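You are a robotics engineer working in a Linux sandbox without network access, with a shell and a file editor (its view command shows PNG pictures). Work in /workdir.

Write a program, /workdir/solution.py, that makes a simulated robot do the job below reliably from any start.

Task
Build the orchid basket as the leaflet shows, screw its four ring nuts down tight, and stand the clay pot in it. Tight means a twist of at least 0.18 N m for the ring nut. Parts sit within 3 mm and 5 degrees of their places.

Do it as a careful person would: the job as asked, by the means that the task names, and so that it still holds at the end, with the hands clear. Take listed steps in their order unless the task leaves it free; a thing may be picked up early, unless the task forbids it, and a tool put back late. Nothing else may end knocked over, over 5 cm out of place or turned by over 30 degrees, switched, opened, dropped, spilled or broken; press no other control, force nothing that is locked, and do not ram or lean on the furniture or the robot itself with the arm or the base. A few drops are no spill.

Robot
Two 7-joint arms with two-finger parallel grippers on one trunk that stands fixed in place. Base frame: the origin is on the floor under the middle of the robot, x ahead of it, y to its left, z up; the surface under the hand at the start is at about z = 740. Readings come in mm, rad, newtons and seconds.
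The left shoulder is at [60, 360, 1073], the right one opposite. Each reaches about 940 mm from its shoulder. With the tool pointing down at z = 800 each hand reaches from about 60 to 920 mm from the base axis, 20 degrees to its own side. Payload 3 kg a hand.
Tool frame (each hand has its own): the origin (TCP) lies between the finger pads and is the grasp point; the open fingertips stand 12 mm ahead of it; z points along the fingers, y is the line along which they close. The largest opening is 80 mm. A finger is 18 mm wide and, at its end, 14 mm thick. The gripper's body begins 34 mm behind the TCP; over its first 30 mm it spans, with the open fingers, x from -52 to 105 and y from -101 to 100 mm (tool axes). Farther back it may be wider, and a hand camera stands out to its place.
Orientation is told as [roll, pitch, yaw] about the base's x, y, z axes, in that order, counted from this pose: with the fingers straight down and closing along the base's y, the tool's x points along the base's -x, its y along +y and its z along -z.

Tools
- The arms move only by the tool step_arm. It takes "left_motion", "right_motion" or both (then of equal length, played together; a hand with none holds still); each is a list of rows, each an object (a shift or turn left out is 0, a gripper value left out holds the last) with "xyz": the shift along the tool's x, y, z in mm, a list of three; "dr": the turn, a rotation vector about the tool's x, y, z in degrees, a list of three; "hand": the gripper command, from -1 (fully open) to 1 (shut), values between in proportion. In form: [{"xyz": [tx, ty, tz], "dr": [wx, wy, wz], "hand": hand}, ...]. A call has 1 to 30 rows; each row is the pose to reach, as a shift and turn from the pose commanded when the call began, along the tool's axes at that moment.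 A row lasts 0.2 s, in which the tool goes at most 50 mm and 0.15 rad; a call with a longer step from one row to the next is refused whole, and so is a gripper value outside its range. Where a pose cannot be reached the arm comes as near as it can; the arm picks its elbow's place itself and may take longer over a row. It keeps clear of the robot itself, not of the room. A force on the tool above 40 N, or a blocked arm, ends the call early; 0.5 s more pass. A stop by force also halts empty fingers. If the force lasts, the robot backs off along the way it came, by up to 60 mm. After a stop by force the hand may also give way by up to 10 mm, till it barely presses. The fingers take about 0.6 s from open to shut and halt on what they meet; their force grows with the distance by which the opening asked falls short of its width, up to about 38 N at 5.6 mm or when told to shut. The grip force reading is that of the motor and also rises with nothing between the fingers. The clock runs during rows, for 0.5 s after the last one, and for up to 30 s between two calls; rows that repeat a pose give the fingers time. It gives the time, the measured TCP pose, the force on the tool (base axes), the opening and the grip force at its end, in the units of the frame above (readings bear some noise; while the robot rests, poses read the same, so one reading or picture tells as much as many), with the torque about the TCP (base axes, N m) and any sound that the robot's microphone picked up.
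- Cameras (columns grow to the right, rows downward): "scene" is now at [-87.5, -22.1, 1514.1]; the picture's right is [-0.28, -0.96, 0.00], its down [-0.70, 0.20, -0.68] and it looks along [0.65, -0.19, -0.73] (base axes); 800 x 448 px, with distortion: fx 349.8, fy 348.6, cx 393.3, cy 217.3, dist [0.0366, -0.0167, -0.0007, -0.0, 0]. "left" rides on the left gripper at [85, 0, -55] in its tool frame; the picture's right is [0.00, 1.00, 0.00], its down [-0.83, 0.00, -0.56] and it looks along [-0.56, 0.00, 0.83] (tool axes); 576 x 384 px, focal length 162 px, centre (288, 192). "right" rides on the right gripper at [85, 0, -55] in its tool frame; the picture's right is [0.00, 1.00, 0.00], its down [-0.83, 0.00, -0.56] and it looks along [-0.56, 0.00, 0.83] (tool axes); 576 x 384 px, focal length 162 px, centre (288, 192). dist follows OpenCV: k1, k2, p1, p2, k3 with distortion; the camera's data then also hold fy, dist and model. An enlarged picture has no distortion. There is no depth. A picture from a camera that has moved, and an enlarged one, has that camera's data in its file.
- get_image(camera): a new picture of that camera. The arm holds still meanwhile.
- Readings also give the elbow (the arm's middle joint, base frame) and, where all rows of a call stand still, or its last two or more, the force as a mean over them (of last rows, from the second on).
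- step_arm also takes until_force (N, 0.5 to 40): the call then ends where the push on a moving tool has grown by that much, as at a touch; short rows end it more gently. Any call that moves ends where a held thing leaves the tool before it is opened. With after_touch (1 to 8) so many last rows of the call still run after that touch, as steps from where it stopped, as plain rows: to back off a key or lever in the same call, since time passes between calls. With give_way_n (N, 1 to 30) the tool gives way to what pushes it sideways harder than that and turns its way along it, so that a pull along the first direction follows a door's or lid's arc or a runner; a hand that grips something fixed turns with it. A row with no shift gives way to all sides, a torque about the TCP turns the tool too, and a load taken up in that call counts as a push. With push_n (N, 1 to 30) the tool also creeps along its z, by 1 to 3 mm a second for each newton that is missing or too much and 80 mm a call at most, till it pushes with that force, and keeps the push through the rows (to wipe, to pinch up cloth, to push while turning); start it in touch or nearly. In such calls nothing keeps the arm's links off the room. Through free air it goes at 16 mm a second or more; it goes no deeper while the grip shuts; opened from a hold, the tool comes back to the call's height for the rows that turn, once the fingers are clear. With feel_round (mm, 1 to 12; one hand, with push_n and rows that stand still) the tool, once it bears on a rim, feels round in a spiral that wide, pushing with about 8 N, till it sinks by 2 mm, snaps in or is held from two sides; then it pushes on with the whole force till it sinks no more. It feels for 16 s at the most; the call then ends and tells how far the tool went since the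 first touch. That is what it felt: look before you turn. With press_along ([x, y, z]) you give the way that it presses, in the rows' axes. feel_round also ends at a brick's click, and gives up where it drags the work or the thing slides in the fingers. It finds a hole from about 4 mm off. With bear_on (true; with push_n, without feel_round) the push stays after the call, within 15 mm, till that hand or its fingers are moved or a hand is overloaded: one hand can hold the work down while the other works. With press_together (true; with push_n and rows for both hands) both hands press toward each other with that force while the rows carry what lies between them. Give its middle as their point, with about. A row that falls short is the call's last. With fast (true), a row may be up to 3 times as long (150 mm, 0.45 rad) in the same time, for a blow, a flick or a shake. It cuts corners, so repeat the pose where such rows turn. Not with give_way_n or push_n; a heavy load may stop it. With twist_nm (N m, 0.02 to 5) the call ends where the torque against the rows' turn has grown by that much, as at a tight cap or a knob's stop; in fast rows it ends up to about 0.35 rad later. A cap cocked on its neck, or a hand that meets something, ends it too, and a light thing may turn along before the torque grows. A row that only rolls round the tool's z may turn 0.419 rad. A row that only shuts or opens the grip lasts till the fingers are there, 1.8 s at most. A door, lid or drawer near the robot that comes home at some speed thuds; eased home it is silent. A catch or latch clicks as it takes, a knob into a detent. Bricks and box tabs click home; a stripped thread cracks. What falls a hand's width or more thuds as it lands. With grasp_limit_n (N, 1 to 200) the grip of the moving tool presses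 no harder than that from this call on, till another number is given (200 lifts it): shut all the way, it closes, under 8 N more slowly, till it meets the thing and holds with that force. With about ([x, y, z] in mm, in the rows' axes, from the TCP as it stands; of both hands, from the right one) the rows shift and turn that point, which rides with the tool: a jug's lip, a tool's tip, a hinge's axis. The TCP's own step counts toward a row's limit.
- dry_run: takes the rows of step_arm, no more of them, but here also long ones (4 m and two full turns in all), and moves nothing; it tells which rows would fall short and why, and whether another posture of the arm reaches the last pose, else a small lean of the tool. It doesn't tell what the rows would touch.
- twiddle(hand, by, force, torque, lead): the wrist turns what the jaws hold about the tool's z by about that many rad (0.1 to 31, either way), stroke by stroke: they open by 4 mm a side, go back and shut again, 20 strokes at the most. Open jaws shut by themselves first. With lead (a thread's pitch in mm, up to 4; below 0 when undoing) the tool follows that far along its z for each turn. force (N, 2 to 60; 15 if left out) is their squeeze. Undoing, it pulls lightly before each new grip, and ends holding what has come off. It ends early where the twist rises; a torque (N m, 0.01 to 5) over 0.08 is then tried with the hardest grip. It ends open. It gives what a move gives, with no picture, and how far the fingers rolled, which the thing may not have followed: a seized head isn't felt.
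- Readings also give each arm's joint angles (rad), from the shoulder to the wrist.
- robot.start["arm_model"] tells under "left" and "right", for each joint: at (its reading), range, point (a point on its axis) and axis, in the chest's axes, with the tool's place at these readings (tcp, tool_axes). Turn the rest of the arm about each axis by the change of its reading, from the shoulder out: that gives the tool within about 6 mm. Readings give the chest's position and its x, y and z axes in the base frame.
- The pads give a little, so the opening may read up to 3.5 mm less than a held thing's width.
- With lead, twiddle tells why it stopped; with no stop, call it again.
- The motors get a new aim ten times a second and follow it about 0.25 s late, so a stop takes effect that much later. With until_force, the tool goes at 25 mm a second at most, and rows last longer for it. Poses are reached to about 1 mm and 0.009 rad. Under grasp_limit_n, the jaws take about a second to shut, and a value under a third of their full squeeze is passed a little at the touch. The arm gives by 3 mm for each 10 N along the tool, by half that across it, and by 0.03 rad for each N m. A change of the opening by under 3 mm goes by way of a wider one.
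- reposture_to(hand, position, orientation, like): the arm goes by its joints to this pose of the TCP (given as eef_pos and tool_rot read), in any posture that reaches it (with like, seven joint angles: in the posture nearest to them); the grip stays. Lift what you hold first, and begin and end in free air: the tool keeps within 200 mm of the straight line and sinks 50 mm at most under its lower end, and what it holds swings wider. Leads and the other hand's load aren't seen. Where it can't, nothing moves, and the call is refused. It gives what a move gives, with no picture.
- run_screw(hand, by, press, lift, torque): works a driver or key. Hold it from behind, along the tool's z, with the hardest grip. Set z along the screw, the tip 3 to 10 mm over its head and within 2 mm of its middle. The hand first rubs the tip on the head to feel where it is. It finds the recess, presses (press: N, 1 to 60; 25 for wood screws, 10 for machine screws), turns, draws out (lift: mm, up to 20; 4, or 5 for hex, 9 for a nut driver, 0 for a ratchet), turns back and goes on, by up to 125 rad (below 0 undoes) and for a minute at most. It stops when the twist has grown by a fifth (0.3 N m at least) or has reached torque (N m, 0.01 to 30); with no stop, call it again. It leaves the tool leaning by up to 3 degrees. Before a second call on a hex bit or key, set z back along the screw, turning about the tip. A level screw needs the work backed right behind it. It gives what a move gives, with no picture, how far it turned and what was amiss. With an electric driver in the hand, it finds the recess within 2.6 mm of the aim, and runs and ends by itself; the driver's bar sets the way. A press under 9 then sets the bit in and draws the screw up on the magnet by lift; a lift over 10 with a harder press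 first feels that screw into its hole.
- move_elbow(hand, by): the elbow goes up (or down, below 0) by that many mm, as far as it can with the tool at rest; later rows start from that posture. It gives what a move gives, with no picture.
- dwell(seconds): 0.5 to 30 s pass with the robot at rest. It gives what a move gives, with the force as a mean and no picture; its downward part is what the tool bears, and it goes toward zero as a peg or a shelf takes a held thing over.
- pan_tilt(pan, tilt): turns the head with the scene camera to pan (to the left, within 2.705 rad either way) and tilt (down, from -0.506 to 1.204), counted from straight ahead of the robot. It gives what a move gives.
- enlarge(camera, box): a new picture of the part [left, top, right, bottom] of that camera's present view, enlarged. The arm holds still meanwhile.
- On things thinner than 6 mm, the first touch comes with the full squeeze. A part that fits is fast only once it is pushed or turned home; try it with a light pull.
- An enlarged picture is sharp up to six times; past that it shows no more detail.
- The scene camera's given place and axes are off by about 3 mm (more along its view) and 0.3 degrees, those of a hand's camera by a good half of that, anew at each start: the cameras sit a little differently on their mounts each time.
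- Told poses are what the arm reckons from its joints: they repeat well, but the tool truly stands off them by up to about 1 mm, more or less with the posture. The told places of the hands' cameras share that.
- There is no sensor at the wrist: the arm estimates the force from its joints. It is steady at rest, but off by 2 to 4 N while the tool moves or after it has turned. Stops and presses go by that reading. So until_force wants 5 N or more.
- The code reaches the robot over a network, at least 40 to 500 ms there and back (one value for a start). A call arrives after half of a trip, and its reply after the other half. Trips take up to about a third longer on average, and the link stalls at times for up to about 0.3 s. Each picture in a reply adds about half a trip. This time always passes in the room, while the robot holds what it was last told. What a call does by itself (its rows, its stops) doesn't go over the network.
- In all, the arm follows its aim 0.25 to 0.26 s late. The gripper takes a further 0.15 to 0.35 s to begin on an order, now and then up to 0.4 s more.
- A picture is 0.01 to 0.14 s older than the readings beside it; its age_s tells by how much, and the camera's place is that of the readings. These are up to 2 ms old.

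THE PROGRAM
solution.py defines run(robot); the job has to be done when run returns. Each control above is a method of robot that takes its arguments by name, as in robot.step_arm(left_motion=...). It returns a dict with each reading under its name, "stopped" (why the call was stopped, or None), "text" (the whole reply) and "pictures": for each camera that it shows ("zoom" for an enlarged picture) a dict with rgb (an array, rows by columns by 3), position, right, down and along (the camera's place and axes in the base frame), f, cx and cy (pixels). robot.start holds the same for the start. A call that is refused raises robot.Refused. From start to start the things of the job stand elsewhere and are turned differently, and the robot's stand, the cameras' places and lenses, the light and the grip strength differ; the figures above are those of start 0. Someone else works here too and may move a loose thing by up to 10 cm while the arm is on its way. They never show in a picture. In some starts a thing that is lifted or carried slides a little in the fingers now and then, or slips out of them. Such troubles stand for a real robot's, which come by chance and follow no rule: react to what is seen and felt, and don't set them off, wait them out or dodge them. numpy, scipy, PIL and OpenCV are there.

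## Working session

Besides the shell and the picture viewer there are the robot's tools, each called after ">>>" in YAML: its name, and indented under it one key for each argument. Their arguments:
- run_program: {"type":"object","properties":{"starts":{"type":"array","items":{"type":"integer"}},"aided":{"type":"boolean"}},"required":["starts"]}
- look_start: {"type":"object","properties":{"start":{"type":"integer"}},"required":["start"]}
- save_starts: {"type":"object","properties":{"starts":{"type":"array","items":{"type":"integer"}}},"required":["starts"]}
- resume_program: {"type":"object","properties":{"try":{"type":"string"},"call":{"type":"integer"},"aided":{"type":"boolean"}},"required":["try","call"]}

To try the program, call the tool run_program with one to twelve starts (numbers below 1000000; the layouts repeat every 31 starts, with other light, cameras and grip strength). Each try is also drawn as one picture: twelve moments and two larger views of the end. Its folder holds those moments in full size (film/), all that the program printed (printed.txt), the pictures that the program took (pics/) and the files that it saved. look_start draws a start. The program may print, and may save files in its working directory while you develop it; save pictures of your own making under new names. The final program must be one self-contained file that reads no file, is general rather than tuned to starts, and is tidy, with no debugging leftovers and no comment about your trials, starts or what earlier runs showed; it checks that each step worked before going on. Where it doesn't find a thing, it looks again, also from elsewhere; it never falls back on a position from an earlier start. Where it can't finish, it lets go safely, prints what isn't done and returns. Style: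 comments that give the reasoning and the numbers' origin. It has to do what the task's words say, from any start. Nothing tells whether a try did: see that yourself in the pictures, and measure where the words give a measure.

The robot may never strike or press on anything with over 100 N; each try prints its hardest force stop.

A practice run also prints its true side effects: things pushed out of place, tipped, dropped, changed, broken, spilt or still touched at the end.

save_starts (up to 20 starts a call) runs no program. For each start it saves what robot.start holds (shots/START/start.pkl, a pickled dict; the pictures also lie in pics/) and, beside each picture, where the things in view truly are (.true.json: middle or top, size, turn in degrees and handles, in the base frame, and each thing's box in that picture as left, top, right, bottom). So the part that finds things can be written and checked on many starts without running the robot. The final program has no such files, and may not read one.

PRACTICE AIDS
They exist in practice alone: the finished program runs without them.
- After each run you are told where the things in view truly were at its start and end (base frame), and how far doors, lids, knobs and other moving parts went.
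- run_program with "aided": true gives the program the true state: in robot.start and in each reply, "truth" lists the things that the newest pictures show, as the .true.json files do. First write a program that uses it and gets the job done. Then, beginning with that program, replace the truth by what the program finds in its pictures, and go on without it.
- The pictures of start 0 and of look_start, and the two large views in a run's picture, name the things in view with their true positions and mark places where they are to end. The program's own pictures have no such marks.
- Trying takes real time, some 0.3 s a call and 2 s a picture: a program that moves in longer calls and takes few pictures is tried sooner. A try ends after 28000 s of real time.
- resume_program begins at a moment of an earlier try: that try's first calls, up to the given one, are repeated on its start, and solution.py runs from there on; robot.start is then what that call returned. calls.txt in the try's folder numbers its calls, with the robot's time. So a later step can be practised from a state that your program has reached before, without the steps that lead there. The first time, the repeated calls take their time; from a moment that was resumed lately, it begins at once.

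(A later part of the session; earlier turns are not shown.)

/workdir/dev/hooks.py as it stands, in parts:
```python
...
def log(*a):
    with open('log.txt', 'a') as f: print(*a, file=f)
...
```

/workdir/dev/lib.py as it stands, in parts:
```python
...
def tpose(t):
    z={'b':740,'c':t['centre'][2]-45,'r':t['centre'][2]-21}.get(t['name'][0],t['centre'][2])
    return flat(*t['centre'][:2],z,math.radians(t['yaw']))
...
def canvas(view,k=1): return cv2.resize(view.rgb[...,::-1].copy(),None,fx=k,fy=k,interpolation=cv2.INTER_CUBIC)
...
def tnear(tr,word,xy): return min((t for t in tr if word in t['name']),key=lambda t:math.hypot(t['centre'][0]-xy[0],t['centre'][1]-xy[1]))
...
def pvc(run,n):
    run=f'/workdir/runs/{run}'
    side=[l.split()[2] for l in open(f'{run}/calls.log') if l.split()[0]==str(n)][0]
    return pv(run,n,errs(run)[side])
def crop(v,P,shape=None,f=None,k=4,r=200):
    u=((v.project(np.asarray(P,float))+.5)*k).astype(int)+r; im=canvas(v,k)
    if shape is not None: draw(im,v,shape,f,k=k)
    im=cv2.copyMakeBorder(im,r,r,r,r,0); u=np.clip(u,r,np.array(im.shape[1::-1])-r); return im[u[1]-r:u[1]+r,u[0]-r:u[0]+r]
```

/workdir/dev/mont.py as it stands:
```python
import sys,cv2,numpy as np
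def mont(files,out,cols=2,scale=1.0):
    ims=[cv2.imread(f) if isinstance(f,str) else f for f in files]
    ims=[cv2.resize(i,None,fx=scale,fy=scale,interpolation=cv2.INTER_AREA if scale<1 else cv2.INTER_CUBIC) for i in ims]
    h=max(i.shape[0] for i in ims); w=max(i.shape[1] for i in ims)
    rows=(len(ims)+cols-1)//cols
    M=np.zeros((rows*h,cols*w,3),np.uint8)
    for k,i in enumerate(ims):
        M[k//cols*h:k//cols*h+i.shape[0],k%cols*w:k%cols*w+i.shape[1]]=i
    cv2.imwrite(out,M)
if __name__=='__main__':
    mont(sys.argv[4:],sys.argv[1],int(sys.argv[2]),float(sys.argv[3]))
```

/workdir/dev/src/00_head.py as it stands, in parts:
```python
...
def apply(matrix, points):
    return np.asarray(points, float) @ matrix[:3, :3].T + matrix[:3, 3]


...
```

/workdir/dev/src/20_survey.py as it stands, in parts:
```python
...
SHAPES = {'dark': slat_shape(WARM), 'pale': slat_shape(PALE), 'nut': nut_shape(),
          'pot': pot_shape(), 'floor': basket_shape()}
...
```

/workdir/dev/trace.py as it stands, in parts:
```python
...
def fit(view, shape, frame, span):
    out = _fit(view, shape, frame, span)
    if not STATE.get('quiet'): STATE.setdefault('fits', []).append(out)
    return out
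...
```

```bash
cd /workdir; cat dev/src/60_job.py
```

```text
# ---------------------------------------------------------------- the job
# The arm's own torque reading wanders by more than the 0.18 N m asked for, so the
# fingers are the gauge.  A ring pries pads of 18 mm apart at their grip times their
# width, 0.29 N m at 16 N, and then by 0.3 mm for each degree more.
RING_GRIP, PRIED = 16, 1.2
# By its weight the basket holds still against 0.25 N m or so.  With the hand bearing
# on the nut it holds 0.35 N m and more, so a nut that takes it along is tight too.
BEAR_DOWN = 19      # N
DRAGGED = 0.09      # a hand 2 mm off the rod only wags the basket by 0.04
# A started nut stands 5.5 mm over its seat and goes down by 1 mm a turn.
FREE_RUN = 9.2 * math.pi
AT_RING = TABLE + STACK_TOP + 31    # the fingertips then clear its base at either end
STROKE = -1.75      # the wrist's roll at the start of a half turn
CLEAR_OF_RING = 44  # an opening that passes round a ring of 31 mm


class Job(Hands):
    """The steps of the leaflet.  Each one checks its result, or raises Trouble."""

    def __init__(self, robot):
        super().__init__(robot)
        self.refused = robot.Refused
        self.sited = False      # whether the basket was carried to its place
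        self.slats_seen = 0     # how many slats were seen in their places
        self.turned = {}        # by rod: how far its nut was turned since it was started
        self.down = set()       # rods whose nuts are nearly down
        self.tight = set()      # rods whose nuts are tight
        self.centred = False    # whether the pot was seen in its place
        self.pot_tries = 0      # how often it was set down anew
        self.upset = False      # whether a step has failed since the last survey

    def look_at_basket(self, arm, span=ON_TABLE['floor']):
        """Measure the basket's place in a picture that also shows what the hand holds."""
        scene = self.scene
        points = apply(scene.basket, corners(ROD_TOP / 2 * UP, (85, 85, ROD_TOP / 2)))
        if arm.part:
            points = np.vstack([points, apply(arm.tool @ arm.held, SHAPES[arm.part.kind].points())])
        view = arm.look_at(points)
        view.screens += [(raised(scene.basket, FLOOR_TOP), SHAPES['pot'].boxes)] * scene.potted
        frame, quality = fit(view, basket_shape(scene.slats), scene.basket, span)
        if quality < GOOD_FIT:
            raise Trouble('the basket is not where it was')
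        scene.basket = frame
        return view

    def site_basket(self):
        """Clear a place that both arms reach, and carry the floor there by a rod."""
        planner = self.planner
        planner.target, blockers = planner.basket_spot()
        for _ in range(12):
            move = next(filter(None, (planner.shift(part, self.arms, depth=depth)
                                      for depth in (0, 2) for part in blockers)), None)
            if move is None:
                break
            if self.carry_out(move) and move.grasp.opening and move.part in blockers:
                blockers.remove(move.part)
        if planner.in_way(grown(work_room(planner.target), -5)):
            raise Trouble('the place for the basket is not clear')
        floor = Part('floor', self.scene.basket)
        others = planner.obstacles(floor)
        for move in planner.moves(floor, 'other', self.arms, others):
            move.spot = planner.target
            if planner.reaches(move.arm, move.spot @ move.grasp.hold, others) and self.carry_out(move):
                self.scene.basket, planner.target = floor.frame, None
                self.sited = True
                return
        raise Trouble('the basket floor cannot be carried')

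    def calibrate(self):
        """A camera sits some mm off its told place.  That shows as twice the shift
        between two sights of the basket with the hand turned half round."""
        arm = next(arm for arm in self.arms[::-1] if arm.camera_error is None)
        x, y, _ = middle = self.scene.basket[:3, 3]
        sights = []
        for turn in (-math.pi / 2, math.pi / 2):
            self.travel(arm, [(tool_at(x, y, HOVER + 10, arm.linkage.easy_yaw(middle) + turn), ())])
            self.look_at_basket(arm, (14, 14, 9, 0, 0, 0.09))
            sights.append(self.scene.basket)
        true = np.append(np.mean(sights, 0)[:2, 3], TABLE)
        error = (sights[1][:3, 3] - true) @ arm.tool[:3, :3]
        self.scene.basket = flat(*true, yaw_of(self.scene.basket))
        if np.linalg.norm(error) > 14 or abs(wrap(yaw_of(sights[0]) - yaw_of(sights[1]))) > 0.03:
            raise Trouble('the basket moved between two looks')
        arm.camera_error = error

    def add_slat(self):
        scene = self.scene
        layer = len(scene.slats) // 2
        arm = self.fetch(LAYERS[layer])

        def seat(side, flip):
            return scene.basket @ slat_place(layer, side) @ flat(0, 0, 0, flip) @ inverse(arm.held)

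        def between_rods(side, flip):
            """From here the camera sees all four rods beside the slat."""
            tool = seat(side, flip)
            lookout = at_height(tool, HOVER + 5)
            lookout[:2, 3] = scene.basket[:2, 3]
            return lookout, between(lookout, at_height(tool, HOVER)) + between(at_height(tool, HOVER), tool)
        choices = [(side, flip) for side in (-1, 1) for flip in FLIPS if (layer, side) not in scene.slats]
        choices.sort(key=lambda choice: abs(arm.linkage.roll(seat(*choice))))
        choice = choices[self.travel(arm, [between_rods(*choice) for choice in choices])]
        for _ in range(3):
            self.find_held(arm, self.look_at_basket(arm))
            # Slid further than this, it would bring the camera or the hand down on a rod.
            if not -28 < arm.held[0, 3] < 1 or abs(arm.held[2, 0]) > 0.06:
                raise Trouble('the slat has slid in the fingers')
            goal = seat(*choice)
            on_tips = raised(goal, ROD_TOP - 16 * (layer + 1))
            arm.move(raised(on_tips, 25))
            arm.move(raised(on_tips, 7))
            arm.settle()
            # Lower than 39 mm a finger would meet the floor; the slat drops the rest.
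            arm.feel(at_height(goal, max(goal[2, 3] - 1, TABLE + 39)))
            if arm.tool[2, 3] < on_tips[2, 3] - 6 or not arm.holds():
                break
            arm.move(at_height(arm.aim, HOVER + 5))
            arm.move(between_rods(*choice)[0])
        else:
            raise Trouble('the slat does not go on the rods')
        scene.parts.remove(arm.part)
        scene.slats.append((layer, choice[0]))
        self.let_go(arm, 27)

    def travel_either(self, options):
        """Travel with the hand that is nearer to the basket, or else with the other one.
        options gives them for an arm.  Gives the arm and the option's number."""
        near, far = sorted(self.arms, key=lambda arm: gap(arm.aim, self.scene.basket))
        try:
            return near, self.travel(near, options(near))
        except Trouble:
            return far, self.travel(far, options(far))

    def looks_into_basket(self, height):
        """Pictures from over the basket's middle, each from another side."""
        x, y, _ = self.scene.basket[:3, 3]
        for turns in ((0, math.pi), (math.pi, 0.5, -0.5), (0.4, -0.4)):
            arm, _ = self.travel_either(lambda arm: [
                (tool_at(x, y, height, yaw_of(arm.aim @ DOWN) + turn), ()) for turn in turns])
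            yield self.look_at_basket(arm)

    def press_slat(self):
        """Press on the last slat's place with the shut fingers, which frees it if it sticks
        on its rods.  Gives how far over that place they came to rest."""
        place = self.scene.basket @ slat_place(*self.scene.slats[-1])
        tools = [place @ flat(0, 0, 0, flip) @ tool_at(-9, 0, SLAT[2] + 12, 0) for flip in FLIPS]
        arm, number = self.travel_either(lambda _: [from_above(tool) for tool in tools])
        arm.grip(0)
        arm.feel(raised(tools[number], -8), 15)
        height = arm.tool[2, 3] - tools[number][2, 3]
        arm.move(at_height(arm.aim, HOVER))
        return height

    def check_slat(self):
        """See that the last slat lies right down on its rods, or else feel for it."""
        scene = self.scene
        for view in self.looks_into_basket(HOVER + 5):
            place = scene.basket @ slat_place(*scene.slats[-1])
            frame, quality = fit(view, SLAT_OVER_WOOD, place, (0.7, 0.7, 5, 0, 0.04, 0))
            if quality > GOOD_FIT and abs(frame[2, 3] - place[2, 3]) < 3:
                break
        else:
            height = self.press_slat()
            if height < -5:
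                scene.slats.pop()
                raise Trouble('the slat is not on its rods')
            if height > 3:
                raise Trouble('the slat sticks on its rods')
        self.slats_seen += 1

    def rod_tip(self, rod):
        return apply(self.scene.basket, RODS[rod] + ROD_TOP * UP)

    def over_rod(self, arm, rod):
        """The hand over a rod at the start of a half turn, and the poses of that turn."""
        x, y, z = tip = self.rod_tip(rod)
        yaw = arm.linkage.easy_yaw(tip) - STROKE
        high, low = (tool_at(x, y, z + height, yaw) for height in (60, 20))
        return high, [low] + between(low, low @ pose(turn=math.pi * UP), -math.pi)

    def add_nut(self):
        """Set a nut on a rod and give it the half turn that keeps it there."""
        scene = self.scene
        arm = self.fetch('nut')
        if arm.opening > 8:
            raise Trouble('the nut is pinched on edge')
        rods = sorted(set(range(len(RODS))) - set(scene.nuts),
                      key=lambda rod: abs(gap(pose(self.rod_tip(rod)), pose(arm.linkage.shoulder)) - 550))
        rod = rods[self.travel(arm, [self.over_rod(arm, rod) for rod in rods])]
        for _ in range(3):
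            self.look_at_basket(arm)
            self.find_held(arm, arm.look_at(apply(arm.tool @ arm.held, SHAPES['nut'].points()), 15))
            on_tip = flat(*self.rod_tip(rod), yaw_of(arm.tool @ arm.held))
            arm.move(raised(on_tip, 6) @ inverse(arm.held))
            arm.settle()
            # The rod's tip enters by 2 mm; a nut that misses it comes down 9 mm.
            arm.feel(raised(on_tip, -7) @ inverse(arm.held), 6)
            if not arm.holds():
                raise Trouble('the nut slipped out of the fingers')
            if (arm.tool @ arm.held)[2, 3] > on_tip[2, 3] - 5:
                break
            arm.move(self.over_rod(arm, rod)[0])
        else:
            raise Trouble('the nut does not go on the rod')
        arm.aim = arm.tool
        grip = inverse(on_tip) @ arm.aim
        arm.play(arm.rows([on_tip @ flat(0, 0, 0, -angle) @ grip
                           for angle in np.linspace(0, math.pi, 24)]), push_n=5)
        arm.aim = arm.tool
        scene.parts.remove(arm.part)
        scene.nuts.append(rod)
        self.turned[rod] = 0.0
        self.let_go(arm, CLEAR_OF_RING)

    def find_nut(self, rod):
        """Look at the nut on a rod from above; gives the arm that did, and the nut's pose."""
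        arm, _ = self.travel_either(lambda arm: [self.over_rod(arm, rod)])
        for turn in (0, 0.8, 0.8):
            if turn:
                arm.roll(turn)
            self.look_at_basket(arm)
            place = pose(self.rod_tip(rod) - 5 * UP)
            view = arm.look_at(apply(place, corners(20 * UP, (25, 25, 30))))
            frame, quality = fit_nut(view, place, 2, 6)
            if quality > GOOD_FIT and gap(frame, place) < 3:
                return arm, frame
        self.scene.nuts.remove(rod)
        self.down.discard(rod)
        raise Trouble('the nut is not on its rod')

    def reach_ring(self, rod):
        """Bring the open fingers down round the ring of a nut.  Gives the arm and the
        angle of its first stroke, which is less by as much as the ring is turned already."""
        arm, nut = self.find_nut(rod)
        high, _ = self.over_rod(arm, rod)
        ahead = (yaw_of(high @ DOWN) - yaw_of(nut) + 0.3) % math.pi - 0.3
        arm.move(high @ pose(turn=ahead * UP), CLEAR_OF_RING)
        arm.settle()
        if arm.feel(at_height(arm.aim, AT_RING)):
            raise Trouble('the hand met something on its way down to the nut')
        return arm, math.pi - ahead

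    def basket_turn(self, arm, rod):
        """Measure how far the basket has turned along with the nut on a rod."""
        scene = self.scene
        view = arm.look_at(apply(scene.basket, corners(STACK_TOP * UP, (85, 85, 20))))
        before, shape, axis = scene.basket, basket_shape(scene.slats), pose(RODS[rod])
        best = (before, 0)
        for turn in np.arange(22) * -0.15:
            guess = before @ axis @ flat(0, 0, 0, turn) @ inverse(axis)
            best = max(best, fit(view, shape, guess, (9, 9, 0, 0, 0, 0.09)), key=lambda r: r[1])
            if best[1] > GOOD_FIT + 0.1 or best[1] > GOOD_FIT and turn < -0.5:
                break
        if best[1] < GOOD_FIT:
            raise Trouble('the basket is not where it was')
        scene.basket = best[0]
        return wrap(yaw_of(before) - yaw_of(scene.basket) - 2) + 2

    def run_down(self):
        """Run a nut down in half turns, as far as it is sure to go freely."""
        rod = next(rod for rod in self.scene.nuts if rod not in self.down)
        arm, angle = self.reach_ring(rod)
        back = 0
        while self.turned[rod] + angle < FREE_RUN:
            self.turned[rod] += angle
            arm.ratchet(CLEAR_OF_RING, back, angle)
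            if not 3 < arm.opening < 10:
                raise Trouble('the fingers did not close on the ring')
            if self.basket_turn(arm, rod) > DRAGGED:
                break
            back = angle = math.pi
        self.down.add(rod)
        self.let_go(arm, CLEAR_OF_RING)

    def turn_home(self, arm, rod, angle):
        """One stroke in small steps, bearing down on the nut.  True once the nut pries
        the fingers apart or takes the basket along."""
        arm.grip(0, RING_GRIP)
        if not 3 < arm.opening < 10:
            raise Trouble('the fingers did not close on the ring')
        pried = min(arm.opening, 6) + PRIED
        count, dragged = math.ceil(angle / 0.2), 0.0
        for steps_left in range(count)[::-1]:
            arm.bear_down(BEAR_DOWN)
            arm.roll(angle / count)
            self.turned[rod] += angle / count
            if arm.opening > pried + 5:     # more than one step can pry them
                raise Trouble('the fingers lost the ring')
            if steps_left % 2 == 0 and arm.opening < pried:
                dragged += self.basket_turn(arm, rod)
            if arm.opening >= pried or dragged > DRAGGED:
                return True
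        return False

    def tighten(self):
        """Screw a nut tight.  Going crosswise, the basket's slips cancel in part."""
        rod = next(rod for rod in (0, 2, 1, 3) if rod not in self.tight)
        arm, angle = self.reach_ring(rod)
        for _ in range(14):
            tight = self.turn_home(arm, rod, angle)
            arm.strain([at_height(arm.aim, arm.tool[2, 3])])
            arm.grip(CLEAR_OF_RING)
            if tight:
                break
            arm.move(at_height(arm.aim, AT_RING))
            arm.roll(-math.pi)
            angle = math.pi
        else:
            raise Trouble('the nut does not come tight')
        arm.move(at_height(arm.aim, HOVER + 15), 80)
        self.basket_turn(arm, rod)
        if self.turned[rod] < FREE_RUN - math.pi:
            raise Trouble('the nut binds above its seat')
        self.tight.add(rod)

    def pot_seats(self, hold):
        """The tool's poses with the pot in its place and the fingers over a pale side,
        which is the lower one."""
        around = math.atan2(hold[1, 3], hold[0, 3])
        return [self.scene.basket @ flat(0, 0, FLOOR_TOP, side * math.pi / 2 - around) @ hold
                for side in (-1, 1)]

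    def seat_pot(self, arm):
        scene = self.scene
        rise = STACK_TOP + NUT_HEIGHT + 20 - FLOOR_TOP      # the foot then clears the nuts
        side = self.travel(arm, [from_above(seat, seat[2, 3] + rise)
                                 for seat in self.pot_seats(inverse(arm.held))])
        self.find_held(arm, self.look_at_basket(arm))
        seat = self.pot_seats(inverse(arm.held))[side]
        arm.move(raised(seat, rise - 10))
        arm.settle()
        arm.feel(raised(seat, -3))
        if arm.holds() and arm.tool[2, 3] > seat[2, 3] + 5:
            raise Trouble('the pot did not come down on the floor')
        scene.parts.remove(arm.part)
        scene.potted = True
        self.let_go(arm, 24)

    def add_pot(self):
        self.seat_pot(self.fetch('pot'))

    def centre_pot(self):
        """See that the pot stands in the middle, to 2 mm as the fit is good to 1 mm.  If it
        does not, take it up and set it down anew."""
        scene = self.scene
        for view in self.looks_into_basket(HOVER + 70):
            view.screens.pop()
            place = raised(scene.basket, FLOOR_TOP)
            frame, quality = fit(view, SHAPES['pot'], place, (12, 12, 0, 0, 0, 0))
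            if quality > GOOD_FIT:
                break
        else:
            scene.potted = False
            raise Trouble('the pot is not in the basket')
        self.centred = gap(frame, place) < 2
        if self.centred:
            return
        self.pot_tries += 1
        choices = [(grasp, pose((frame - place)[:3, 3]) @ seat)
                   for grasp in (pot_grasp(0, flip) for flip in FLIPS) for seat in self.pot_seats(grasp.hold)]
        arm, number = self.travel_either(lambda _: [from_above(tool, HOVER + 20) for _, tool in choices])
        grasp, tool = choices[number]
        arm.move(raised(tool, 30), grasp.opening)
        arm.settle()
        if arm.feel(tool):
            raise Trouble('the hand met something on its way down to the pot')
        self.take(Move(arm, Part('pot', tool @ inverse(grasp.hold)), grasp))
        scene.potted = False
        scene.parts.append(arm.part)
        self.seat_pot(arm)

    def recover(self):
        """After a failed step nothing is taken for granted."""
        self.free_hands()
        before = self.scene.basket
        self.survey()
        if self.sited and not self.scene.slats and gap(before, self.scene.basket) > 30:
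            self.sited = False
        self.upset = False

    def next_step(self):
        scene = self.scene
        if self.upset:
            return self.recover
        if scene.basket is None:
            return self.survey
        if not self.sited:
            return self.site_basket
        if any(arm.camera_error is None for arm in self.arms):
            return self.calibrate
        if self.slats_seen < len(scene.slats):
            return self.check_slat
        if len(scene.slats) < 2 * len(LAYERS):
            return self.add_slat
        if len(self.down) < len(scene.nuts):
            return self.run_down
        if len(scene.nuts) < len(RODS):
            return self.add_nut
        if len(self.tight) < len(RODS):
            return self.tighten
        if not scene.potted:
            return self.add_pot
        return None if self.centred or self.pot_tries > 4 else self.centre_pot

    def work(self):
        """Go on while there is progress: a failure uses up what four good steps earn."""
        patience = 6
        while patience > 0 and self.next_step():
            try:
                self.next_step()()
                patience = min(patience + 0.25, 6)
            except (Trouble, self.refused) as trouble:
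                print('Trying again:', trouble)
                patience -= 1
                self.upset = True
        self.finish()

    def finish(self):
        """Let go, take the hands clear, and tell what is not done."""
        for step in (self.free_hands, self.unload, *(functools.partial(self.park, arm) for arm in self.arms)):
            try:
                step()
            except (Trouble, self.refused) as trouble:
                print('While clearing away:', trouble)
        missing = {'slats to put on': 2 * len(LAYERS) - self.slats_seen,
                   'nuts to screw tight': len(RODS) - len(self.tight),
                   'pot to stand in the middle': 1 - self.centred}
        undone = [f'{count} {what}' for what, count in missing.items() if count]
        print('Not done: ' + ', '.join(undone) if undone else 'The basket is built.')


def run(robot):
    Job(robot).work()
```

```bash
cd /workdir/dev; cat lib.py hooks.py trace.py build.sh | head -260; ls ../runs/029_start102 | head -20; ls ../runs/029_start102 | wc -l
```

```text
import glob,pickle,sys,time
sys.path.insert(0,'/workdir/dev')
from mont import mont
exec(''.join(open(f).read() for f in sorted(glob.glob('/workdir/dev/src/*.py'))))
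np.set_printoptions(precision=2,suppress=True,linewidth=200)
def load(f): return pickle.load(open(f,'rb'))
def tool(d):
    T=np.eye(4); T[:3,:3]=d['R']; T[:3,3]=d['p']; return T
def tpose(t):
    z={'b':740,'c':t['centre'][2]-45,'r':t['centre'][2]-21}.get(t['name'][0],t['centre'][2])
    return flat(*t['centre'][:2],z,math.radians(t['yaw']))
def draw(im,view,shape,T,col=(0,255,0),k=1):
    P,N,W=edge_points(view,shape,T)
    for u,n,w in zip(view.project(P),N,W):
        u=(u+.5)*k-.5
        cv2.circle(im,(int(u[0]*16+.5),int(u[1]*16+.5)),8,(255,0,255) if w.any() else col,-1,cv2.LINE_AA,4)
def canvas(view,k=1): return cv2.resize(view.rgb[...,::-1].copy(),None,fx=k,fy=k,interpolation=cv2.INTER_CUBIC)
def short(T): return np.r_[T[:3,3],np.degrees(Rotation.from_matrix(T[:3,:3]).as_euler('xyz'))]
def surveys():
    fs=glob.glob('/workdir/runs/01[367]_start*/survey.pkl')
    return {int(f.split('start')[1].split('/')[0])%31:f for f in fs}
def pv(run,n,err=None):
    """view, tool, truth of a picture logged by the Spy"""
    d=load(glob.glob(f'/workdir/runs/{run:03d}_*/p{n}.pkl')[0] if isinstance(run,int) else f'{run}/p{n}.pkl'); pic=d['pic']; pic['rgb']=cv2.imdecode(d['png'],1)
    T=pose(d['pos']); T[:3,:3]=Rotation.from_euler('xyz',d['rot']).as_matrix()@DOWN[:3,:3]
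    v=View(pic,[(T,hand_boxes(d['opening']))])
    if err is not None: v.eye-=T[:3,:3]@np.array(err)
    return v,T,d['truth']
def tnear(tr,word,xy): return min((t for t in tr if word in t['name']),key=lambda t:math.hypot(t['centre'][0]-xy[0],t['centre'][1]-xy[1]))
def errs(run):
    import re
    l=[l for l in open(f'{run}/log.txt') if '  calibrate' in l and 'None' not in l][-1]
    v=[float(x) for x in re.findall(r'-?\d+\.\d*',l.split('calibrate')[1])]; return {'r':v[:3],'l':v[3:]}
def pvc(run,n):
    run=f'/workdir/runs/{run}'
    side=[l.split()[2] for l in open(f'{run}/calls.log') if l.split()[0]==str(n)][0]
    return pv(run,n,errs(run)[side])
def crop(v,P,shape=None,f=None,k=4,r=200):
    u=((v.project(np.asarray(P,float))+.5)*k).astype(int)+r; im=canvas(v,k)
    if shape is not None: draw(im,v,shape,f,k=k)
    im=cv2.copyMakeBorder(im,r,r,r,r,0); u=np.clip(u,r,np.array(im.shape[1::-1])-r); return im[u[1]-r:u[1]+r,u[0]-r:u[0]+r]


# ======== development hooks
import pickle, time, traceback
np.set_printoptions(precision=1, suppress=True, linewidth=200)
def log(*a):
    with open('log.txt', 'a') as f: print(*a, file=f)
def short(T): return np.r_[T[:3, 3], np.degrees(Rotation.from_matrix(T[:3, :3]).as_euler('xyz'))].round(1)
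class Spy:
    def __init__(s, robot):
        s.r, s.start, s.Refused, s.n, s.truth, s.last = robot, robot.start, robot.Refused, 0, robot.start.get('truth') or [], robot.start
    def __getattr__(s, name):
        def call(**kw):
            s.n += 1
            r = getattr(s.r, name)(**kw)
            if r.get('truth'): s.truth = r['truth']
            side = 'left' if 'left_motion' in kw or kw.get('hand') == 'left' or kw.get('camera') == 'left' else 'right'
            if name == 'enlarge':
                l = s.last
                pic = dict(r['pictures']['zoom']); pic['rgb'] = None
                pickle.dump(dict(pic=pic, png=cv2.imencode('.png', r['pictures']['zoom']['rgb'])[1], truth=r.get('truth'), pos=l[side + '_eef_pos'], rot=l[side + '_tool_rot'], opening=l[side + '_opening']), open(f'p{s.n}.pkl', 'wb'))
                with open('calls.log', 'a') as f: print(s.n, 'enlarge', side[0], kw['box'], file=f)
                return r
            s.last = r
            extra = [l[:120] for l in r['text'].split('\n') if any(w in l for w in ('sound', 'hear', 'thud', 'crack', 'short'))]
            with open('calls.log', 'a') as f:
                print(s.n, r.get('clock'), name[:4], side[0], len(kw.get(side + '_motion', ())), {k[:2]: v for k, v in kw.items() if k in ('until_force', 'push_n', 'twist_nm')} or '', np.array(r[side + '_eef_pos']), np.degrees(r[side + '_tool_rot']).round(1), 'o', r[side + '_opening'], 'F', np.array(r[side + '_ft_force']), 'Tz', r[side + '_ft_torque'][2], (r['stopped'] or '')[:150], extra or '', file=f)
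            return r
        return call
_run, _fit = run, fit
STATE = {}
def fit(view, shape, frame, span):
    out = _fit(view, shape, frame, span)
    if not STATE.get('quiet'): STATE.setdefault('fits', []).append(out)
    return out
def near_truth(frame, word):
    T = [t for t in STATE['spy'].truth if word in t['name']]
    if not T: return ''
    t = min(T, key=lambda t: math.hypot(*(np.array(t['centre'][:2]) - frame[:2, 3])))
    return f"d{(frame[:3, 3] - t['centre']).round(1)} dyaw {wrap(math.degrees(yaw_of(frame)) - t['yaw'], 180):.1f} tilt {t.get('tilt')}"
WORD = dict(dark='dark', pale='pale', nut='nut', pot='pot', floor='basket')
def best(): 
    f = STATE.get('fits') or [(np.eye(4), 0)]; return max(f, key=lambda r: r[1])
def wrapm(cls, name, before=None, after=None):
    f = getattr(cls, name)
    def g(self, *a, **k):
        STATE['fits'] = []; t = time.time()
        if before: log(STATE['spy'].n, name, before(self, *a, **k))
        try: r = f(self, *a, **k)
        except Exception as e:
            if not getattr(e, 'seen', 0):
                e.seen = 1; log(STATE['spy'].n, '!!', name, repr(e)[:300], 'q', round(best()[1], 2), short(best()[0]))
                if not isinstance(e, Trouble): log(traceback.format_exc())
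            raise
        if after: log(STATE['spy'].n, '  ', name, after(self, r, *a, **k))
        return r
    setattr(cls, name, g)
for n in ('site_basket', 'calibrate', 'add_slat', 'check_slat', 'add_nut', 'run_down', 'tighten', 'add_pot', 'centre_pot', 'recover', 'finish'):
    def bef(s):
        pickle.dump(dict(scene=s.scene.__dict__ | {'parts': [(p.kind, p.frame) for p in s.scene.parts]}, errs=[a.camera_error for a in s.arms], job={k: v for k, v in s.__dict__.items() if k not in ('arms', 'scene', 'planner', 'refused', 'next_step')}), open(f"st{STATE['spy'].n}.pkl", 'wb'))
        return f"t={STATE['spy'].last.get('clock')} real {time.time() - STATE['t0']:.0f}"
    wrapm(Job, n, bef, (lambda s, r: [a.camera_error for a in s.arms]) if n == 'calibrate' else None)
wrapm(Hands, 'survey', None, lambda s, r: {k: len(s.scene.loose(k)) for k in IN_HAND})
wrapm(Hands, 'carry_out', lambda s, m: f"{m.arm.side[0]} {m.part.kind} {short(m.part.frame)[[0, 1, 5]]} o{m.grasp.opening:.0f} tilt {math.degrees(math.acos(min(1, -m.tool()[2, 2]))):.0f} {'' if m.spot is None else short(m.spot)[[0, 1, 5]]}")
wrapm(Hands, 'look_round', None, lambda s, r, a, p: near_truth(p.frame, WORD[p.kind]) + f" q {max([q for f, q in STATE['fits'] if gap(f, p.frame) < 3] + [0]):.2f}")
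wrapm(Hands, 'find_held', None, lambda s, r, a, v: f"{short(a.held @ DOWN)} q {best()[1]:.2f} " + near_truth(a.tool @ a.held, WORD[a.part.kind]))
wrapm(Job, 'look_at_basket', None, lambda s, r, *a: f"q {best()[1]:.2f} " + near_truth(s.scene.basket, 'basket'))
wrapm(Job, 'check_slat', None, lambda s, r: f"q {STATE['fits'][-1][1]:.2f} {short(inverse(s.scene.basket @ slat_place(*s.scene.slats[-1])) @ STATE['fits'][-1][0])}")
wrapm(Job, 'find_nut', None, lambda s, r, *a: f"q {best()[1]:.2f} z {r[1][2, 3]:.1f} " + near_truth(r[1], 'nut'))
wrapm(Job, 'turn_home', None, lambda s, r, a, *k: f"{r} open {a.opening} turned {s.turned[k[0]] / math.pi:.2f} F {a.force} z {a.tool[2, 3]}")
wrapm(Job, 'press_slat', None, lambda s, r: f"{r:.1f}")
wrapm(Job, 'centre_pot', None, lambda s, r: f"{s.centred} " + ' '.join(f"{(inverse(s.scene.basket) @ f)[:3, 3]} q{q:.2f}" for f, q in STATE['fits']))
wrapm(Job, 'basket_turn', None, lambda s, r, a, *k: f"{r:.3f} q {best()[1]:.2f} n {len(STATE['fits'])} " + near_truth(s.scene.basket, 'basket'))
def run(robot):
    STATE['spy'], STATE['t0'] = Spy(robot), time.time()
    job = Job(STATE['spy'])
    if RESUME:
        d = pickle.loads(bytes.fromhex(RESUME)); job.scene.__dict__.update(d['scene']); job.scene.parts = [Part(k, f) for k, f in job.scene.parts]; job.__dict__.update(d['job'])
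        for a, e in zip(job.arms, d['errs']): a.camera_error = e
    STATE['job'] = job
    if STOP:
        nxt = job.next_step
        job.next_step = lambda: None if eval(STOP, {'job': job, 'n': STATE['spy'].n, 'S': job.scene}) else nxt()
    job.work()
    log('end real', round(time.time() - STATE['t0']))
# usage: build.sh [stop expression] [state pickle]
cd /workdir/dev; (cat src/*.py hooks.py; echo "STOP = '''$1'''"; echo "RESUME = '$( [ -n "$2" ] && python -c "import sys;print(open('$2','rb').read().hex())")'"; cat trace.py) > ../solution.py; python -m py_compile ../solution.py
calls.log
calls.txt
film
film.png
log.txt
p10.pkl
p100.pkl
p107.pkl
p115.pkl
p117.pkl
p124.pkl
p13.pkl
p132.pkl
p134.pkl
p141.pkl
p149.pkl
p152.pkl
p159.pkl
p167.pkl
p169.pkl
273
```

```bash
cd /workdir/runs; for s in 103 111 106; do echo == $s; cat 029_start$s/printed.txt | head -30; done; grep -n "nut" 029_start111/log.txt | head -60
```

```text
== 103
Trying again: the hand met something on its way down to the pale part
Trying again: the hand met something on its way down to the pale part
Trying again: the hand met something on its way down to the pale part
Trying again: the hand met something on its way down to the pale part
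Trying again: the hand met something on its way down to the pale part
Trying again: the hand met something on its way down to the pale part
Trying again: the hand met something on its way down to the pale part
Trying again: the hand met something on its way down to the pale part
Not done: 3 slats to put on, 4 nuts to screw tight, 1 pot to stand in the middle
== 111
Trying again: the nut part is not seen in the hand
Trying again: the nut part did not come down on the table
Trying again: the nut part did not come down on the table
Trying again: the nut part did not come down on the table
Trying again: the nut part did not come down on the table
Trying again: the nut part slipped out of the fingers
While clearing away: the right elbow did not swing (stopped (right hand): the held thing left the tool; the commanded pose is now the measured one)
Not done: 4 nuts to screw tight, 1 pot to stand in the middle
== 106
Trying again: the right arm did not arrive (stopped in row 8 (right hand): the held thing left the tool; the commanded pose is now the measured one)
Trying again: the nut part is not where it was
Trying again: the nut part is not where it was
Trying again: the nut part is not where it was
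Trying again: the nut part is not where it was
Trying again: the nut part is not where it was
Trying again: the nut part is not where it was
Trying again: the nut part is not where it was
Not done: 4 nuts to screw tight, 1 pot to stand in the middle
1:10    survey {'dark': 6, 'pale': 4, 'nut': 4, 'pot': 1}
99:248 add_nut t=417.6 real 668
100:248 carry_out r nut [ 666.2 -217.2  -77.1] o24 tilt 0 
106:269    find_nut q 0.77 z 843.8 d[  1.4   0.5 -18.2] dyaw -0.8 tilt 0
116:292 add_nut t=516.8 real 958
117:292 carry_out r nut [ 770.3 -196.7  -54. ] o24 tilt 0 
123:311    find_nut q 0.76 z 843.5 d[  0.9  -0.  -18.5] dyaw 1.2 tilt 0
133:334 add_nut t=612.3 real 1299
134:334 carry_out r nut [ 566.3 -440.6  -29.4] o33 tilt 0 
137:345 !! find_held Trouble('the nut part is not seen in the hand') q 0.37 [ 468.1  102.7  870.9   -0.2   -0.  -167. ]
139:349 !! recover Trouble('the nut part did not come down on the table') q 0 [0. 0. 0. 0. 0. 0.]
141:352 !! recover Trouble('the nut part did not come down on the table') q 0 [0. 0. 0. 0. 0. 0.]
143:355 !! recover Trouble('the nut part did not come down on the table') q 0 [0. 0. 0. 0. 0. 0.]
145:358 !! recover Trouble('the nut part did not come down on the table') q 0 [0. 0. 0. 0. 0. 0.]
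147:360 !! recover Trouble('the nut part slipped out of the fingers') q 0 [0. 0. 0. 0. 0. 0.]
```

```bash
cd /workdir/runs; sed -n 133,140p 029_start111/log.txt; awk '$1>=335 && $1<=362' 029_start111/calls.log | cut -c1-260; echo; grep -n -B6 -A1 "met something" 029_start103/log.txt | head -30
```

```text
334 add_nut t=612.3 real 1299
334 carry_out r nut [ 566.3 -440.6  -29.4] o33 tilt 0 
336    look_round d[ -1.   -0.5 -21. ] dyaw -1.0 tilt 0 q 0.73
344    look_at_basket q 0.76 d[ -0.  -1. -52.] dyaw -0.3 tilt 0
345 !! find_held Trouble('the nut part is not seen in the hand') q 0.37 [ 468.1  102.7  870.9   -0.2   -0.  -167. ]
345 recover t=631.6 real 1339
349 !! recover Trouble('the nut part did not come down on the table') q 0 [0. 0. 0. 0. 0. 0.]
349 recover t=646.3 real 1371
335 614.8 step r 9  [ 566.7 -441.4  888.4] [  0.2   0.3 -58. ] o 80.0 F [0.5 4.9 4.7] Tz -0.31  
336 enlarge r [95, 6, 455, 246]
337 616.3 step r 1  [ 566.7 -440.7  872.9] [  0.1   0.5 -58.5] o 32.2 F [-0.8  3.2  4.9] Tz -0.25  
338 617.0 step r 1  [ 566.7 -440.7  872.8] [  0.1   0.5 -58.5] o 32.2 F [-0.7  3.1  4.9] Tz -0.25  
339 621.8 step r 3 {'un': 8.0} [ 566.4 -440.6  767.3] [  0.1   0.  -58.6] o 32.2 F [ 0.7  1.6 -0.3] Tz -0.03  
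340 623.0 step r 1  [ 566.5 -440.5  767. ] [  0.1   0.  -58.6] o 5.2 F [ 0.5  1.7 -0.3] Tz 0.0  
341 624.1 step r 3  [ 565.7 -440.7  890.1] [  0.1   0.  -58.6] o 5.2 F [ 1.1  1.3 -2.3] Tz -0.14  
342 630.8 step r 30  [476.7  87.2 902.4] [   0.4    0.1 -174.6] o 5.2 F [ 0.4 -4.3 -6.8] Tz 0.36  
343 631.6 step r 1  [471.9 103.4 905.8] [  -0.2    0.  -166.4] o 5.2 F [ 1.1 -4.4 -6.2] Tz 0.38  
344 enlarge r [141, 0, 576, 290]
345 enlarge r [214, 200, 361, 298]
346 633.1 step r 1  [472.  103.3 905.7] [  -0.3    0.  -166.5] o 5.2 F [ 0.8 -4.2 -6. ] Tz 0.37  
347 639.9 step r 30  [ 550.3 -400.3  891.6] [ -0.1   0.1 -50.3] o 5.2 F [ 0.9  1.  -0.4] Tz -0.1  
348 641.1 step r 3  [ 558.5 -450.5  890. ] [ -0.1   0.2 -75. ] o 5.2 F [ 0.5  0.8 -0.5] Tz -0.08  
349 646.3 step r 3 {'un': 8.0} [ 558.1 -451.1  782.8] [ -0.1   0.2 -74.9] o 5.2 F [ 1.6  0.2 -0.1] Tz -0.14 stopped in row 3 (right hand): the force on the tool changed by as much as was asked; the commanded pose now lies on the row's line, as far along as t 
350 647.4 step r 3  [ 557.5 -449.8  890.1] [ -0.2   0.2 -74.9] o 5.2 F [ 0.5  0.2 -0.6] Tz -0.06  
351 649.4 step r 6  [ 608.6 -399.   889.7] [ -0.2  -0.3 -30.4] o 5.2 F [-0.4 -0.4 -2.2] Tz -0.04  
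352 654.6 step r 3 {'un': 8.0} [ 608.4 -399.6  782.9] [ -0.2  -0.5 -30.3] o 5.2 F [ 2.  -0.5  2.2] Tz 0.22 stopped in row 3 (right hand): the force on the tool changed by as much as was asked; the commanded pose now lies on the row's line, as far along as t 
353 655.8 step r 3  [ 608.8 -399.7  890.2] [ -0.2  -0.2 -30.3] o 5.2 F [ 2.2 -1.   0.3] Tz 0.13  
354 656.9 step r 2  [ 533.4 -375.1  890.6] [  0.2   0.2 -29.7] o 5.2 F [ 1.5 -0.7  0.3] Tz 0.11  
355 662.1 step r 3 {'un': 8.0} [ 534.  -375.2  782.7] [  0.2   0.3 -29.7] o 5.2 F [ 0.3  1.1 -0.9] Tz 0.17 stopped in row 3 (right hand): the force on the tool changed by as much as was asked; the commanded pose now lies on the row's line, as far along as t 
356 663.3 step r 3  [ 533.8 -375.7  889.6] [  0.2   0.3 -29.7] o 5.2 F [ 0.9  0.6 -0.4] Tz 0.1  
357 665.3 step r 6  [ 482.6 -449.8  890. ] [  0.1   0.  -75. ] o 5.2 F [0.8 1.7 1.1] Tz 0.04  
358 670.6 step r 3 {'un': 8.0} [ 482.6 -449.9  782.9] [  0.1   0.  -75.4] o 5.2 F [ 1.2 -1.3 -0.5] Tz 0.03 stopped in row 3 (right hand): the force on the tool changed by as much as was asked; the commanded pose now lies on the row's line, as far along as t 
359 671.7 step r 3  [ 482.2 -450.   889.1] [  0.    0.  -75.4] o 5.2 F [-0.1 -1.4 -1.5] Tz -0.07  
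360 673.7 step r 6  [ 583.2 -324.4  889.3] [ -0.4  -0.2 -29.9] o 0.0 F [ 0.3 -1.1 -1.7] Tz -0.05  
361 674.5 repo r 0  [ 583.  -324.4  889.1] [ -0.3  -0.2 -30.1] o 0.0 F [ 0.1 -0.7 -1.6] Tz -0.05 stopped (right hand): the held thing left the tool; the commanded pose is now the measured one 

74-207 check_slat t=394.1 real 570
75-209    look_at_basket q 0.72 d[ -0.6  -0.5 -52. ] dyaw 0.7 tilt 0
76-209    check_slat q 0.73 [-0.   0.7  1.4 -0.   0.5 -0. ]
77-209 add_slat t=395.6 real 573
78-209 carry_out r pale [ 766.6 -278.2   91.3] o27 tilt 0 [ 731.2 -300.    91.3]
79-211    look_round d[-0.8 -0.8 -0. ] dyaw 0.3 tilt 0 q 0.84
80:214 !! carry_out Trouble('the hand met something on its way down to the pale part') q 0.84 [ 766.2 -277.8  748.    -0.     0.    91.3]
81-214 recover t=406.9 real 584
82-225    survey {'dark': 2, 'pale': 1, 'nut': 4, 'pot': 1}
83-225 add_slat t=421.8 real 606
84-225 carry_out r pale [ 766.6 -277.4   90.9] o27 tilt 0 [ 731.2 -300.    90.9]
85-228    look_round d[-0.4 -0.8  0. ] dyaw 0.2 tilt 0 q 0.85
86:231 !! carry_out Trouble('the hand met something on its way down to the pale part') q 0.85 [ 766.6 -277.8  748.    -0.     0.    91.2]
87-231 recover t=438.0 real 622
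88-242    survey {'dark': 2, 'pale': 1, 'nut': 4, 'pot': 1}
89-242 add_slat t=455.9 real 647
90-242 carry_out r pale [ 765.7 -277.3   91.2] o27 tilt 0 [ 731.2 -300.    91.2]
91-245    look_round d[-0.7 -0.4  0. ] dyaw 0.3 tilt 0 q 0.84
92:248 !! carry_out Trouble('the hand met something on its way down to the pale part') q 0.84 [ 766.3 -277.4  748.    -0.    -0.    91.3]
93-248 recover t=472.7 real 664
94-259    survey {'dark': 2, 'pale': 1, 'nut': 4, 'pot': 1}
95-259 add_slat t=487.6 real 691
96-259 carry_out r pale [ 765.7 -277.3   91.2] o27 tilt 0 [ 706.2 -300.    91.2]
97-262    look_round d[-0.6 -0.5  0. ] dyaw 0.2 tilt 0 q 0.86
98:265 !! carry_out Trouble('the hand met something on its way down to the pale part') q 0.86 [ 766.4 -277.5  748.    -0.     0.    91.2]
99-265 recover t=505.1 real 709
100-278    survey {'dark': 2, 'pale': 1, 'nut': 4, 'pot': 1}
101-278 add_slat t=522.5 real 736
102-278 carry_out r pale [ 766.4 -277.4   91.3] o27 tilt 0 [ 731.2 -300.    91.3]
103-281    look_round d[-1.1 -0.5 -0. ] dyaw 0.3 tilt 0 q 0.85
```

```bash
cd /workdir/dev; export OMP_NUM_THREADS=1 OPENBLAS_NUM_THREADS=1; cat > d6.py <<'E'
from lib import *
ims=[]
for n in (339,344,345):
    try:
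        v,T,tr=pvc('029_start111',n)
    except Exception as e: print(n,e); continue
    ims.append(cv2.resize(canvas(v),(768,512)))
    print(n,[ (t['name'],t['centre'],t.get('tilt'),t['yaw'],t['size']) for t in tr if 'nut' in t['name']])
cv2.imwrite('/workdir/v/a.png',np.hstack(ims))
E
ls ../runs/029_start111/p3[34]*.pkl; python d6.py
```

```text
../runs/029_start111/p330.pkl
../runs/029_start111/p332.pkl
../runs/029_start111/p336.pkl
../runs/029_start111/p344.pkl
../runs/029_start111/p345.pkl
339 'step'
344 [('ring nut', [443.0, -24.0, 858.0], 0, 2.0, [33.0, 20.0, 42.0]), ('ring nut', [830.0, 48.0, 761.0], 0, 150.0, [33.0, 20.0, 42.0]), ('ring nut', [472.0, 103.0, 885.0], 14, -166.0, [33.0, 20.0, 42.0]), ('ring nut', [572.0, -54.0, 858.0], 0, -4.0, [33.0, 20.0, 42.0])]
345 [('ring nut', [443.0, -24.0, 858.0], 0, 2.0, [33.0, 20.0, 42.0]), ('ring nut', [830.0, 48.0, 761.0], 0, 150.0, [33.0, 20.0, 42.0]), ('ring nut', [471.0, 103.0, 885.0], 14, -166.0, [33.0, 20.0, 42.0]), ('ring nut', [572.0, -54.0, 858.0], 0, -4.0, [33.0, 20.0, 42.0])]
```

View /workdir/v/a.png

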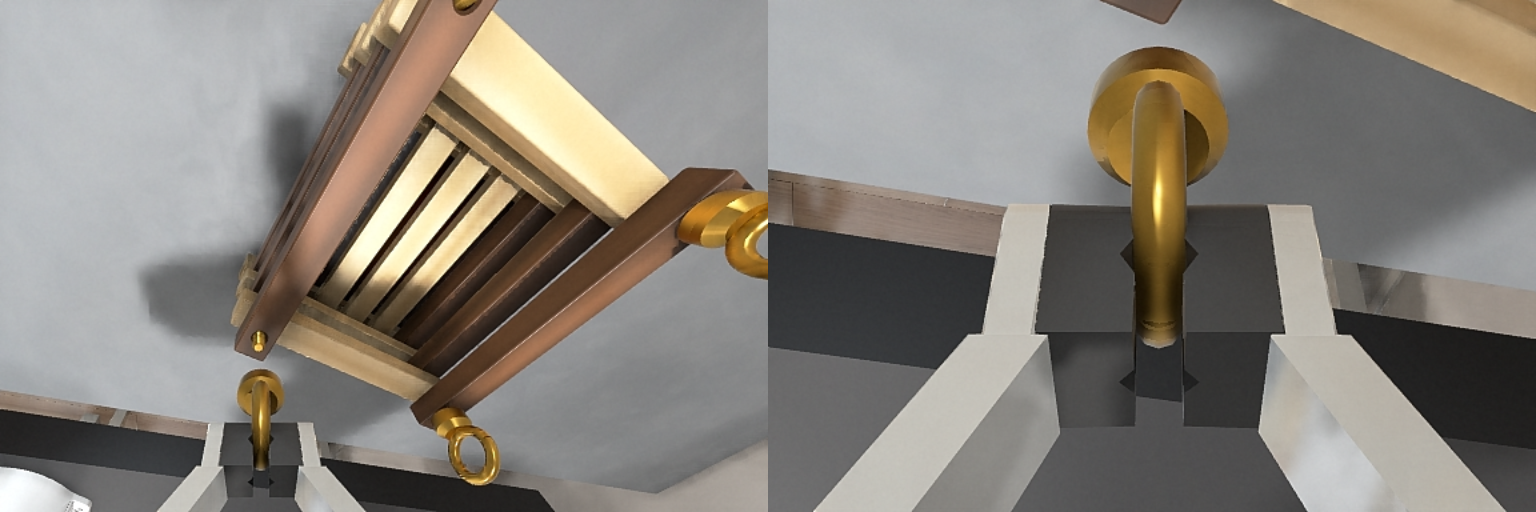

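```bash
cd /workdir/runs; awk '$1>=209 && $1<=216' 029_start103/calls.log | cut -c1-230; grep -n -B3 "met something" 029_start101/log.txt; grep -A0 "stopped" 029_start101/calls.log | grep -v "force on the tool changed" | cut -c1-200 | head
```

```text
209 enlarge r [125, 66, 452, 284]
210 401.1 step r 20  [ 768.7 -325.5  891. ] [ -0.3   0.1 -88.8] o 80.0 F [ 3.6  4.2 -2.6] Tz -0.74  
211 enlarge r [130, 0, 445, 210]
212 402.9 step r 1  [ 767.9 -325.3  875. ] [  0.1  -0.2 -88.5] o 27.0 F [ 3.3  3.  -2. ] Tz -0.75  
213 403.7 step r 1  [ 768.2 -325.4  875.2] [ -0.4   0.  -89. ] o 27.0 F [ 3.3  3.  -2.5] Tz -0.79  
214 406.9 step r 3 {'un': 8.0} [ 767.6 -325.9  822.9] [ -0.4   0.  -89. ] o 27.0 F [-1.5 -1.6 -1. ] Tz -0.06 stopped in row 2 (right hand): the force on the tool changed by as much as was asked; the commanded pose now lies on the 
215 408.1 step r 1  [ 767.6 -325.9  823. ] [ -0.4   0.  -89. ] o 36.2 F [-1.  -1.7 -0.8] Tz 0.0  
216 409.9 step r 2  [ 767.7 -325.4  890.1] [ -0.4   0.  -89. ] o 36.2 F [ 0.3 -0.4 -0.2] Tz 0.07  
25-92 add_slat t=229.2 real 347
26-92 carry_out l dark [636.1 119.6  90.5] o27 tilt 0 
27-94    look_round d[-0.1  0.1  0. ] dyaw -0.5 tilt 0 q 0.81
28:97 !! carry_out Trouble('the hand met something on its way down to the dark part') q 0.82 [732.  130.3 748.   -0.   -0.   85.3]
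--
--
--
--
--
--
--
--
--
--
```

```bash
cd /workdir/dev; export OMP_NUM_THREADS=1 OPENBLAS_NUM_THREADS=1; cat > nutdata.py <<'E'
from lib import *
import re,os
def samples():
    out=[]
    for run in sorted(glob.glob('/workdir/runs/029_start*')):
        name=os.path.basename(run); last=None
        for l in open(run+'/log.txt'):
            w=l.split()
            if len(w)<3 or not w[0].isdigit(): continue
            if w[1]=='carry_out': last=w[3]; xy=[float(x) for x in re.findall(r'-?\d+\.\d*',l.split(w[3])[1])[:2]]
            if w[1]=='find_held' and last=='nut':
                v,T,tr=pvc(name,int(w[0])); t=tnear(tr,'nut',T[:2,3]); out.append(('held',name,int(w[0]),v,T,t))
            if w[1]=='find_nut':
                v,T,tr=pvc(name,int(w[0])); t=tnear(tr,'nut',T[:2,3]); out.append(('rod',name,int(w[0]),v,T,t))
            if w[1]=='look_round' and last=='nut':
                v,T,tr=pvc(name,int(w[0])); t=tnear(tr,'nut',xy); out.append(('table',name,int(w[0]),v,T,t))
    return out
if __name__=='__main__':
    S=samples(); print({k:sum(s[0]==k for s in S) for k in ('held','rod','table')})
    ims=[]
    for kind in ('held','rod'):
        row=[]
        for s in [s for s in S if s[0]==kind][::13][:4]:
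            f=tpose(s[5]); f2,q=fit(s[3],SHAPES['nut'],f,(3,3,3,0,0,.05))
            row.append(crop(s[3],apply(f,[0,0,16]),SHAPES['nut'],f2,k=2 if kind=='held' else 3,r=200))
        ims.append(np.hstack(row))
    cv2.imwrite('/workdir/v/a.png',np.vstack(ims))
E
python nutdata.py
```

```text
{'held': 41, 'rod': 58, 'table': 72}
```

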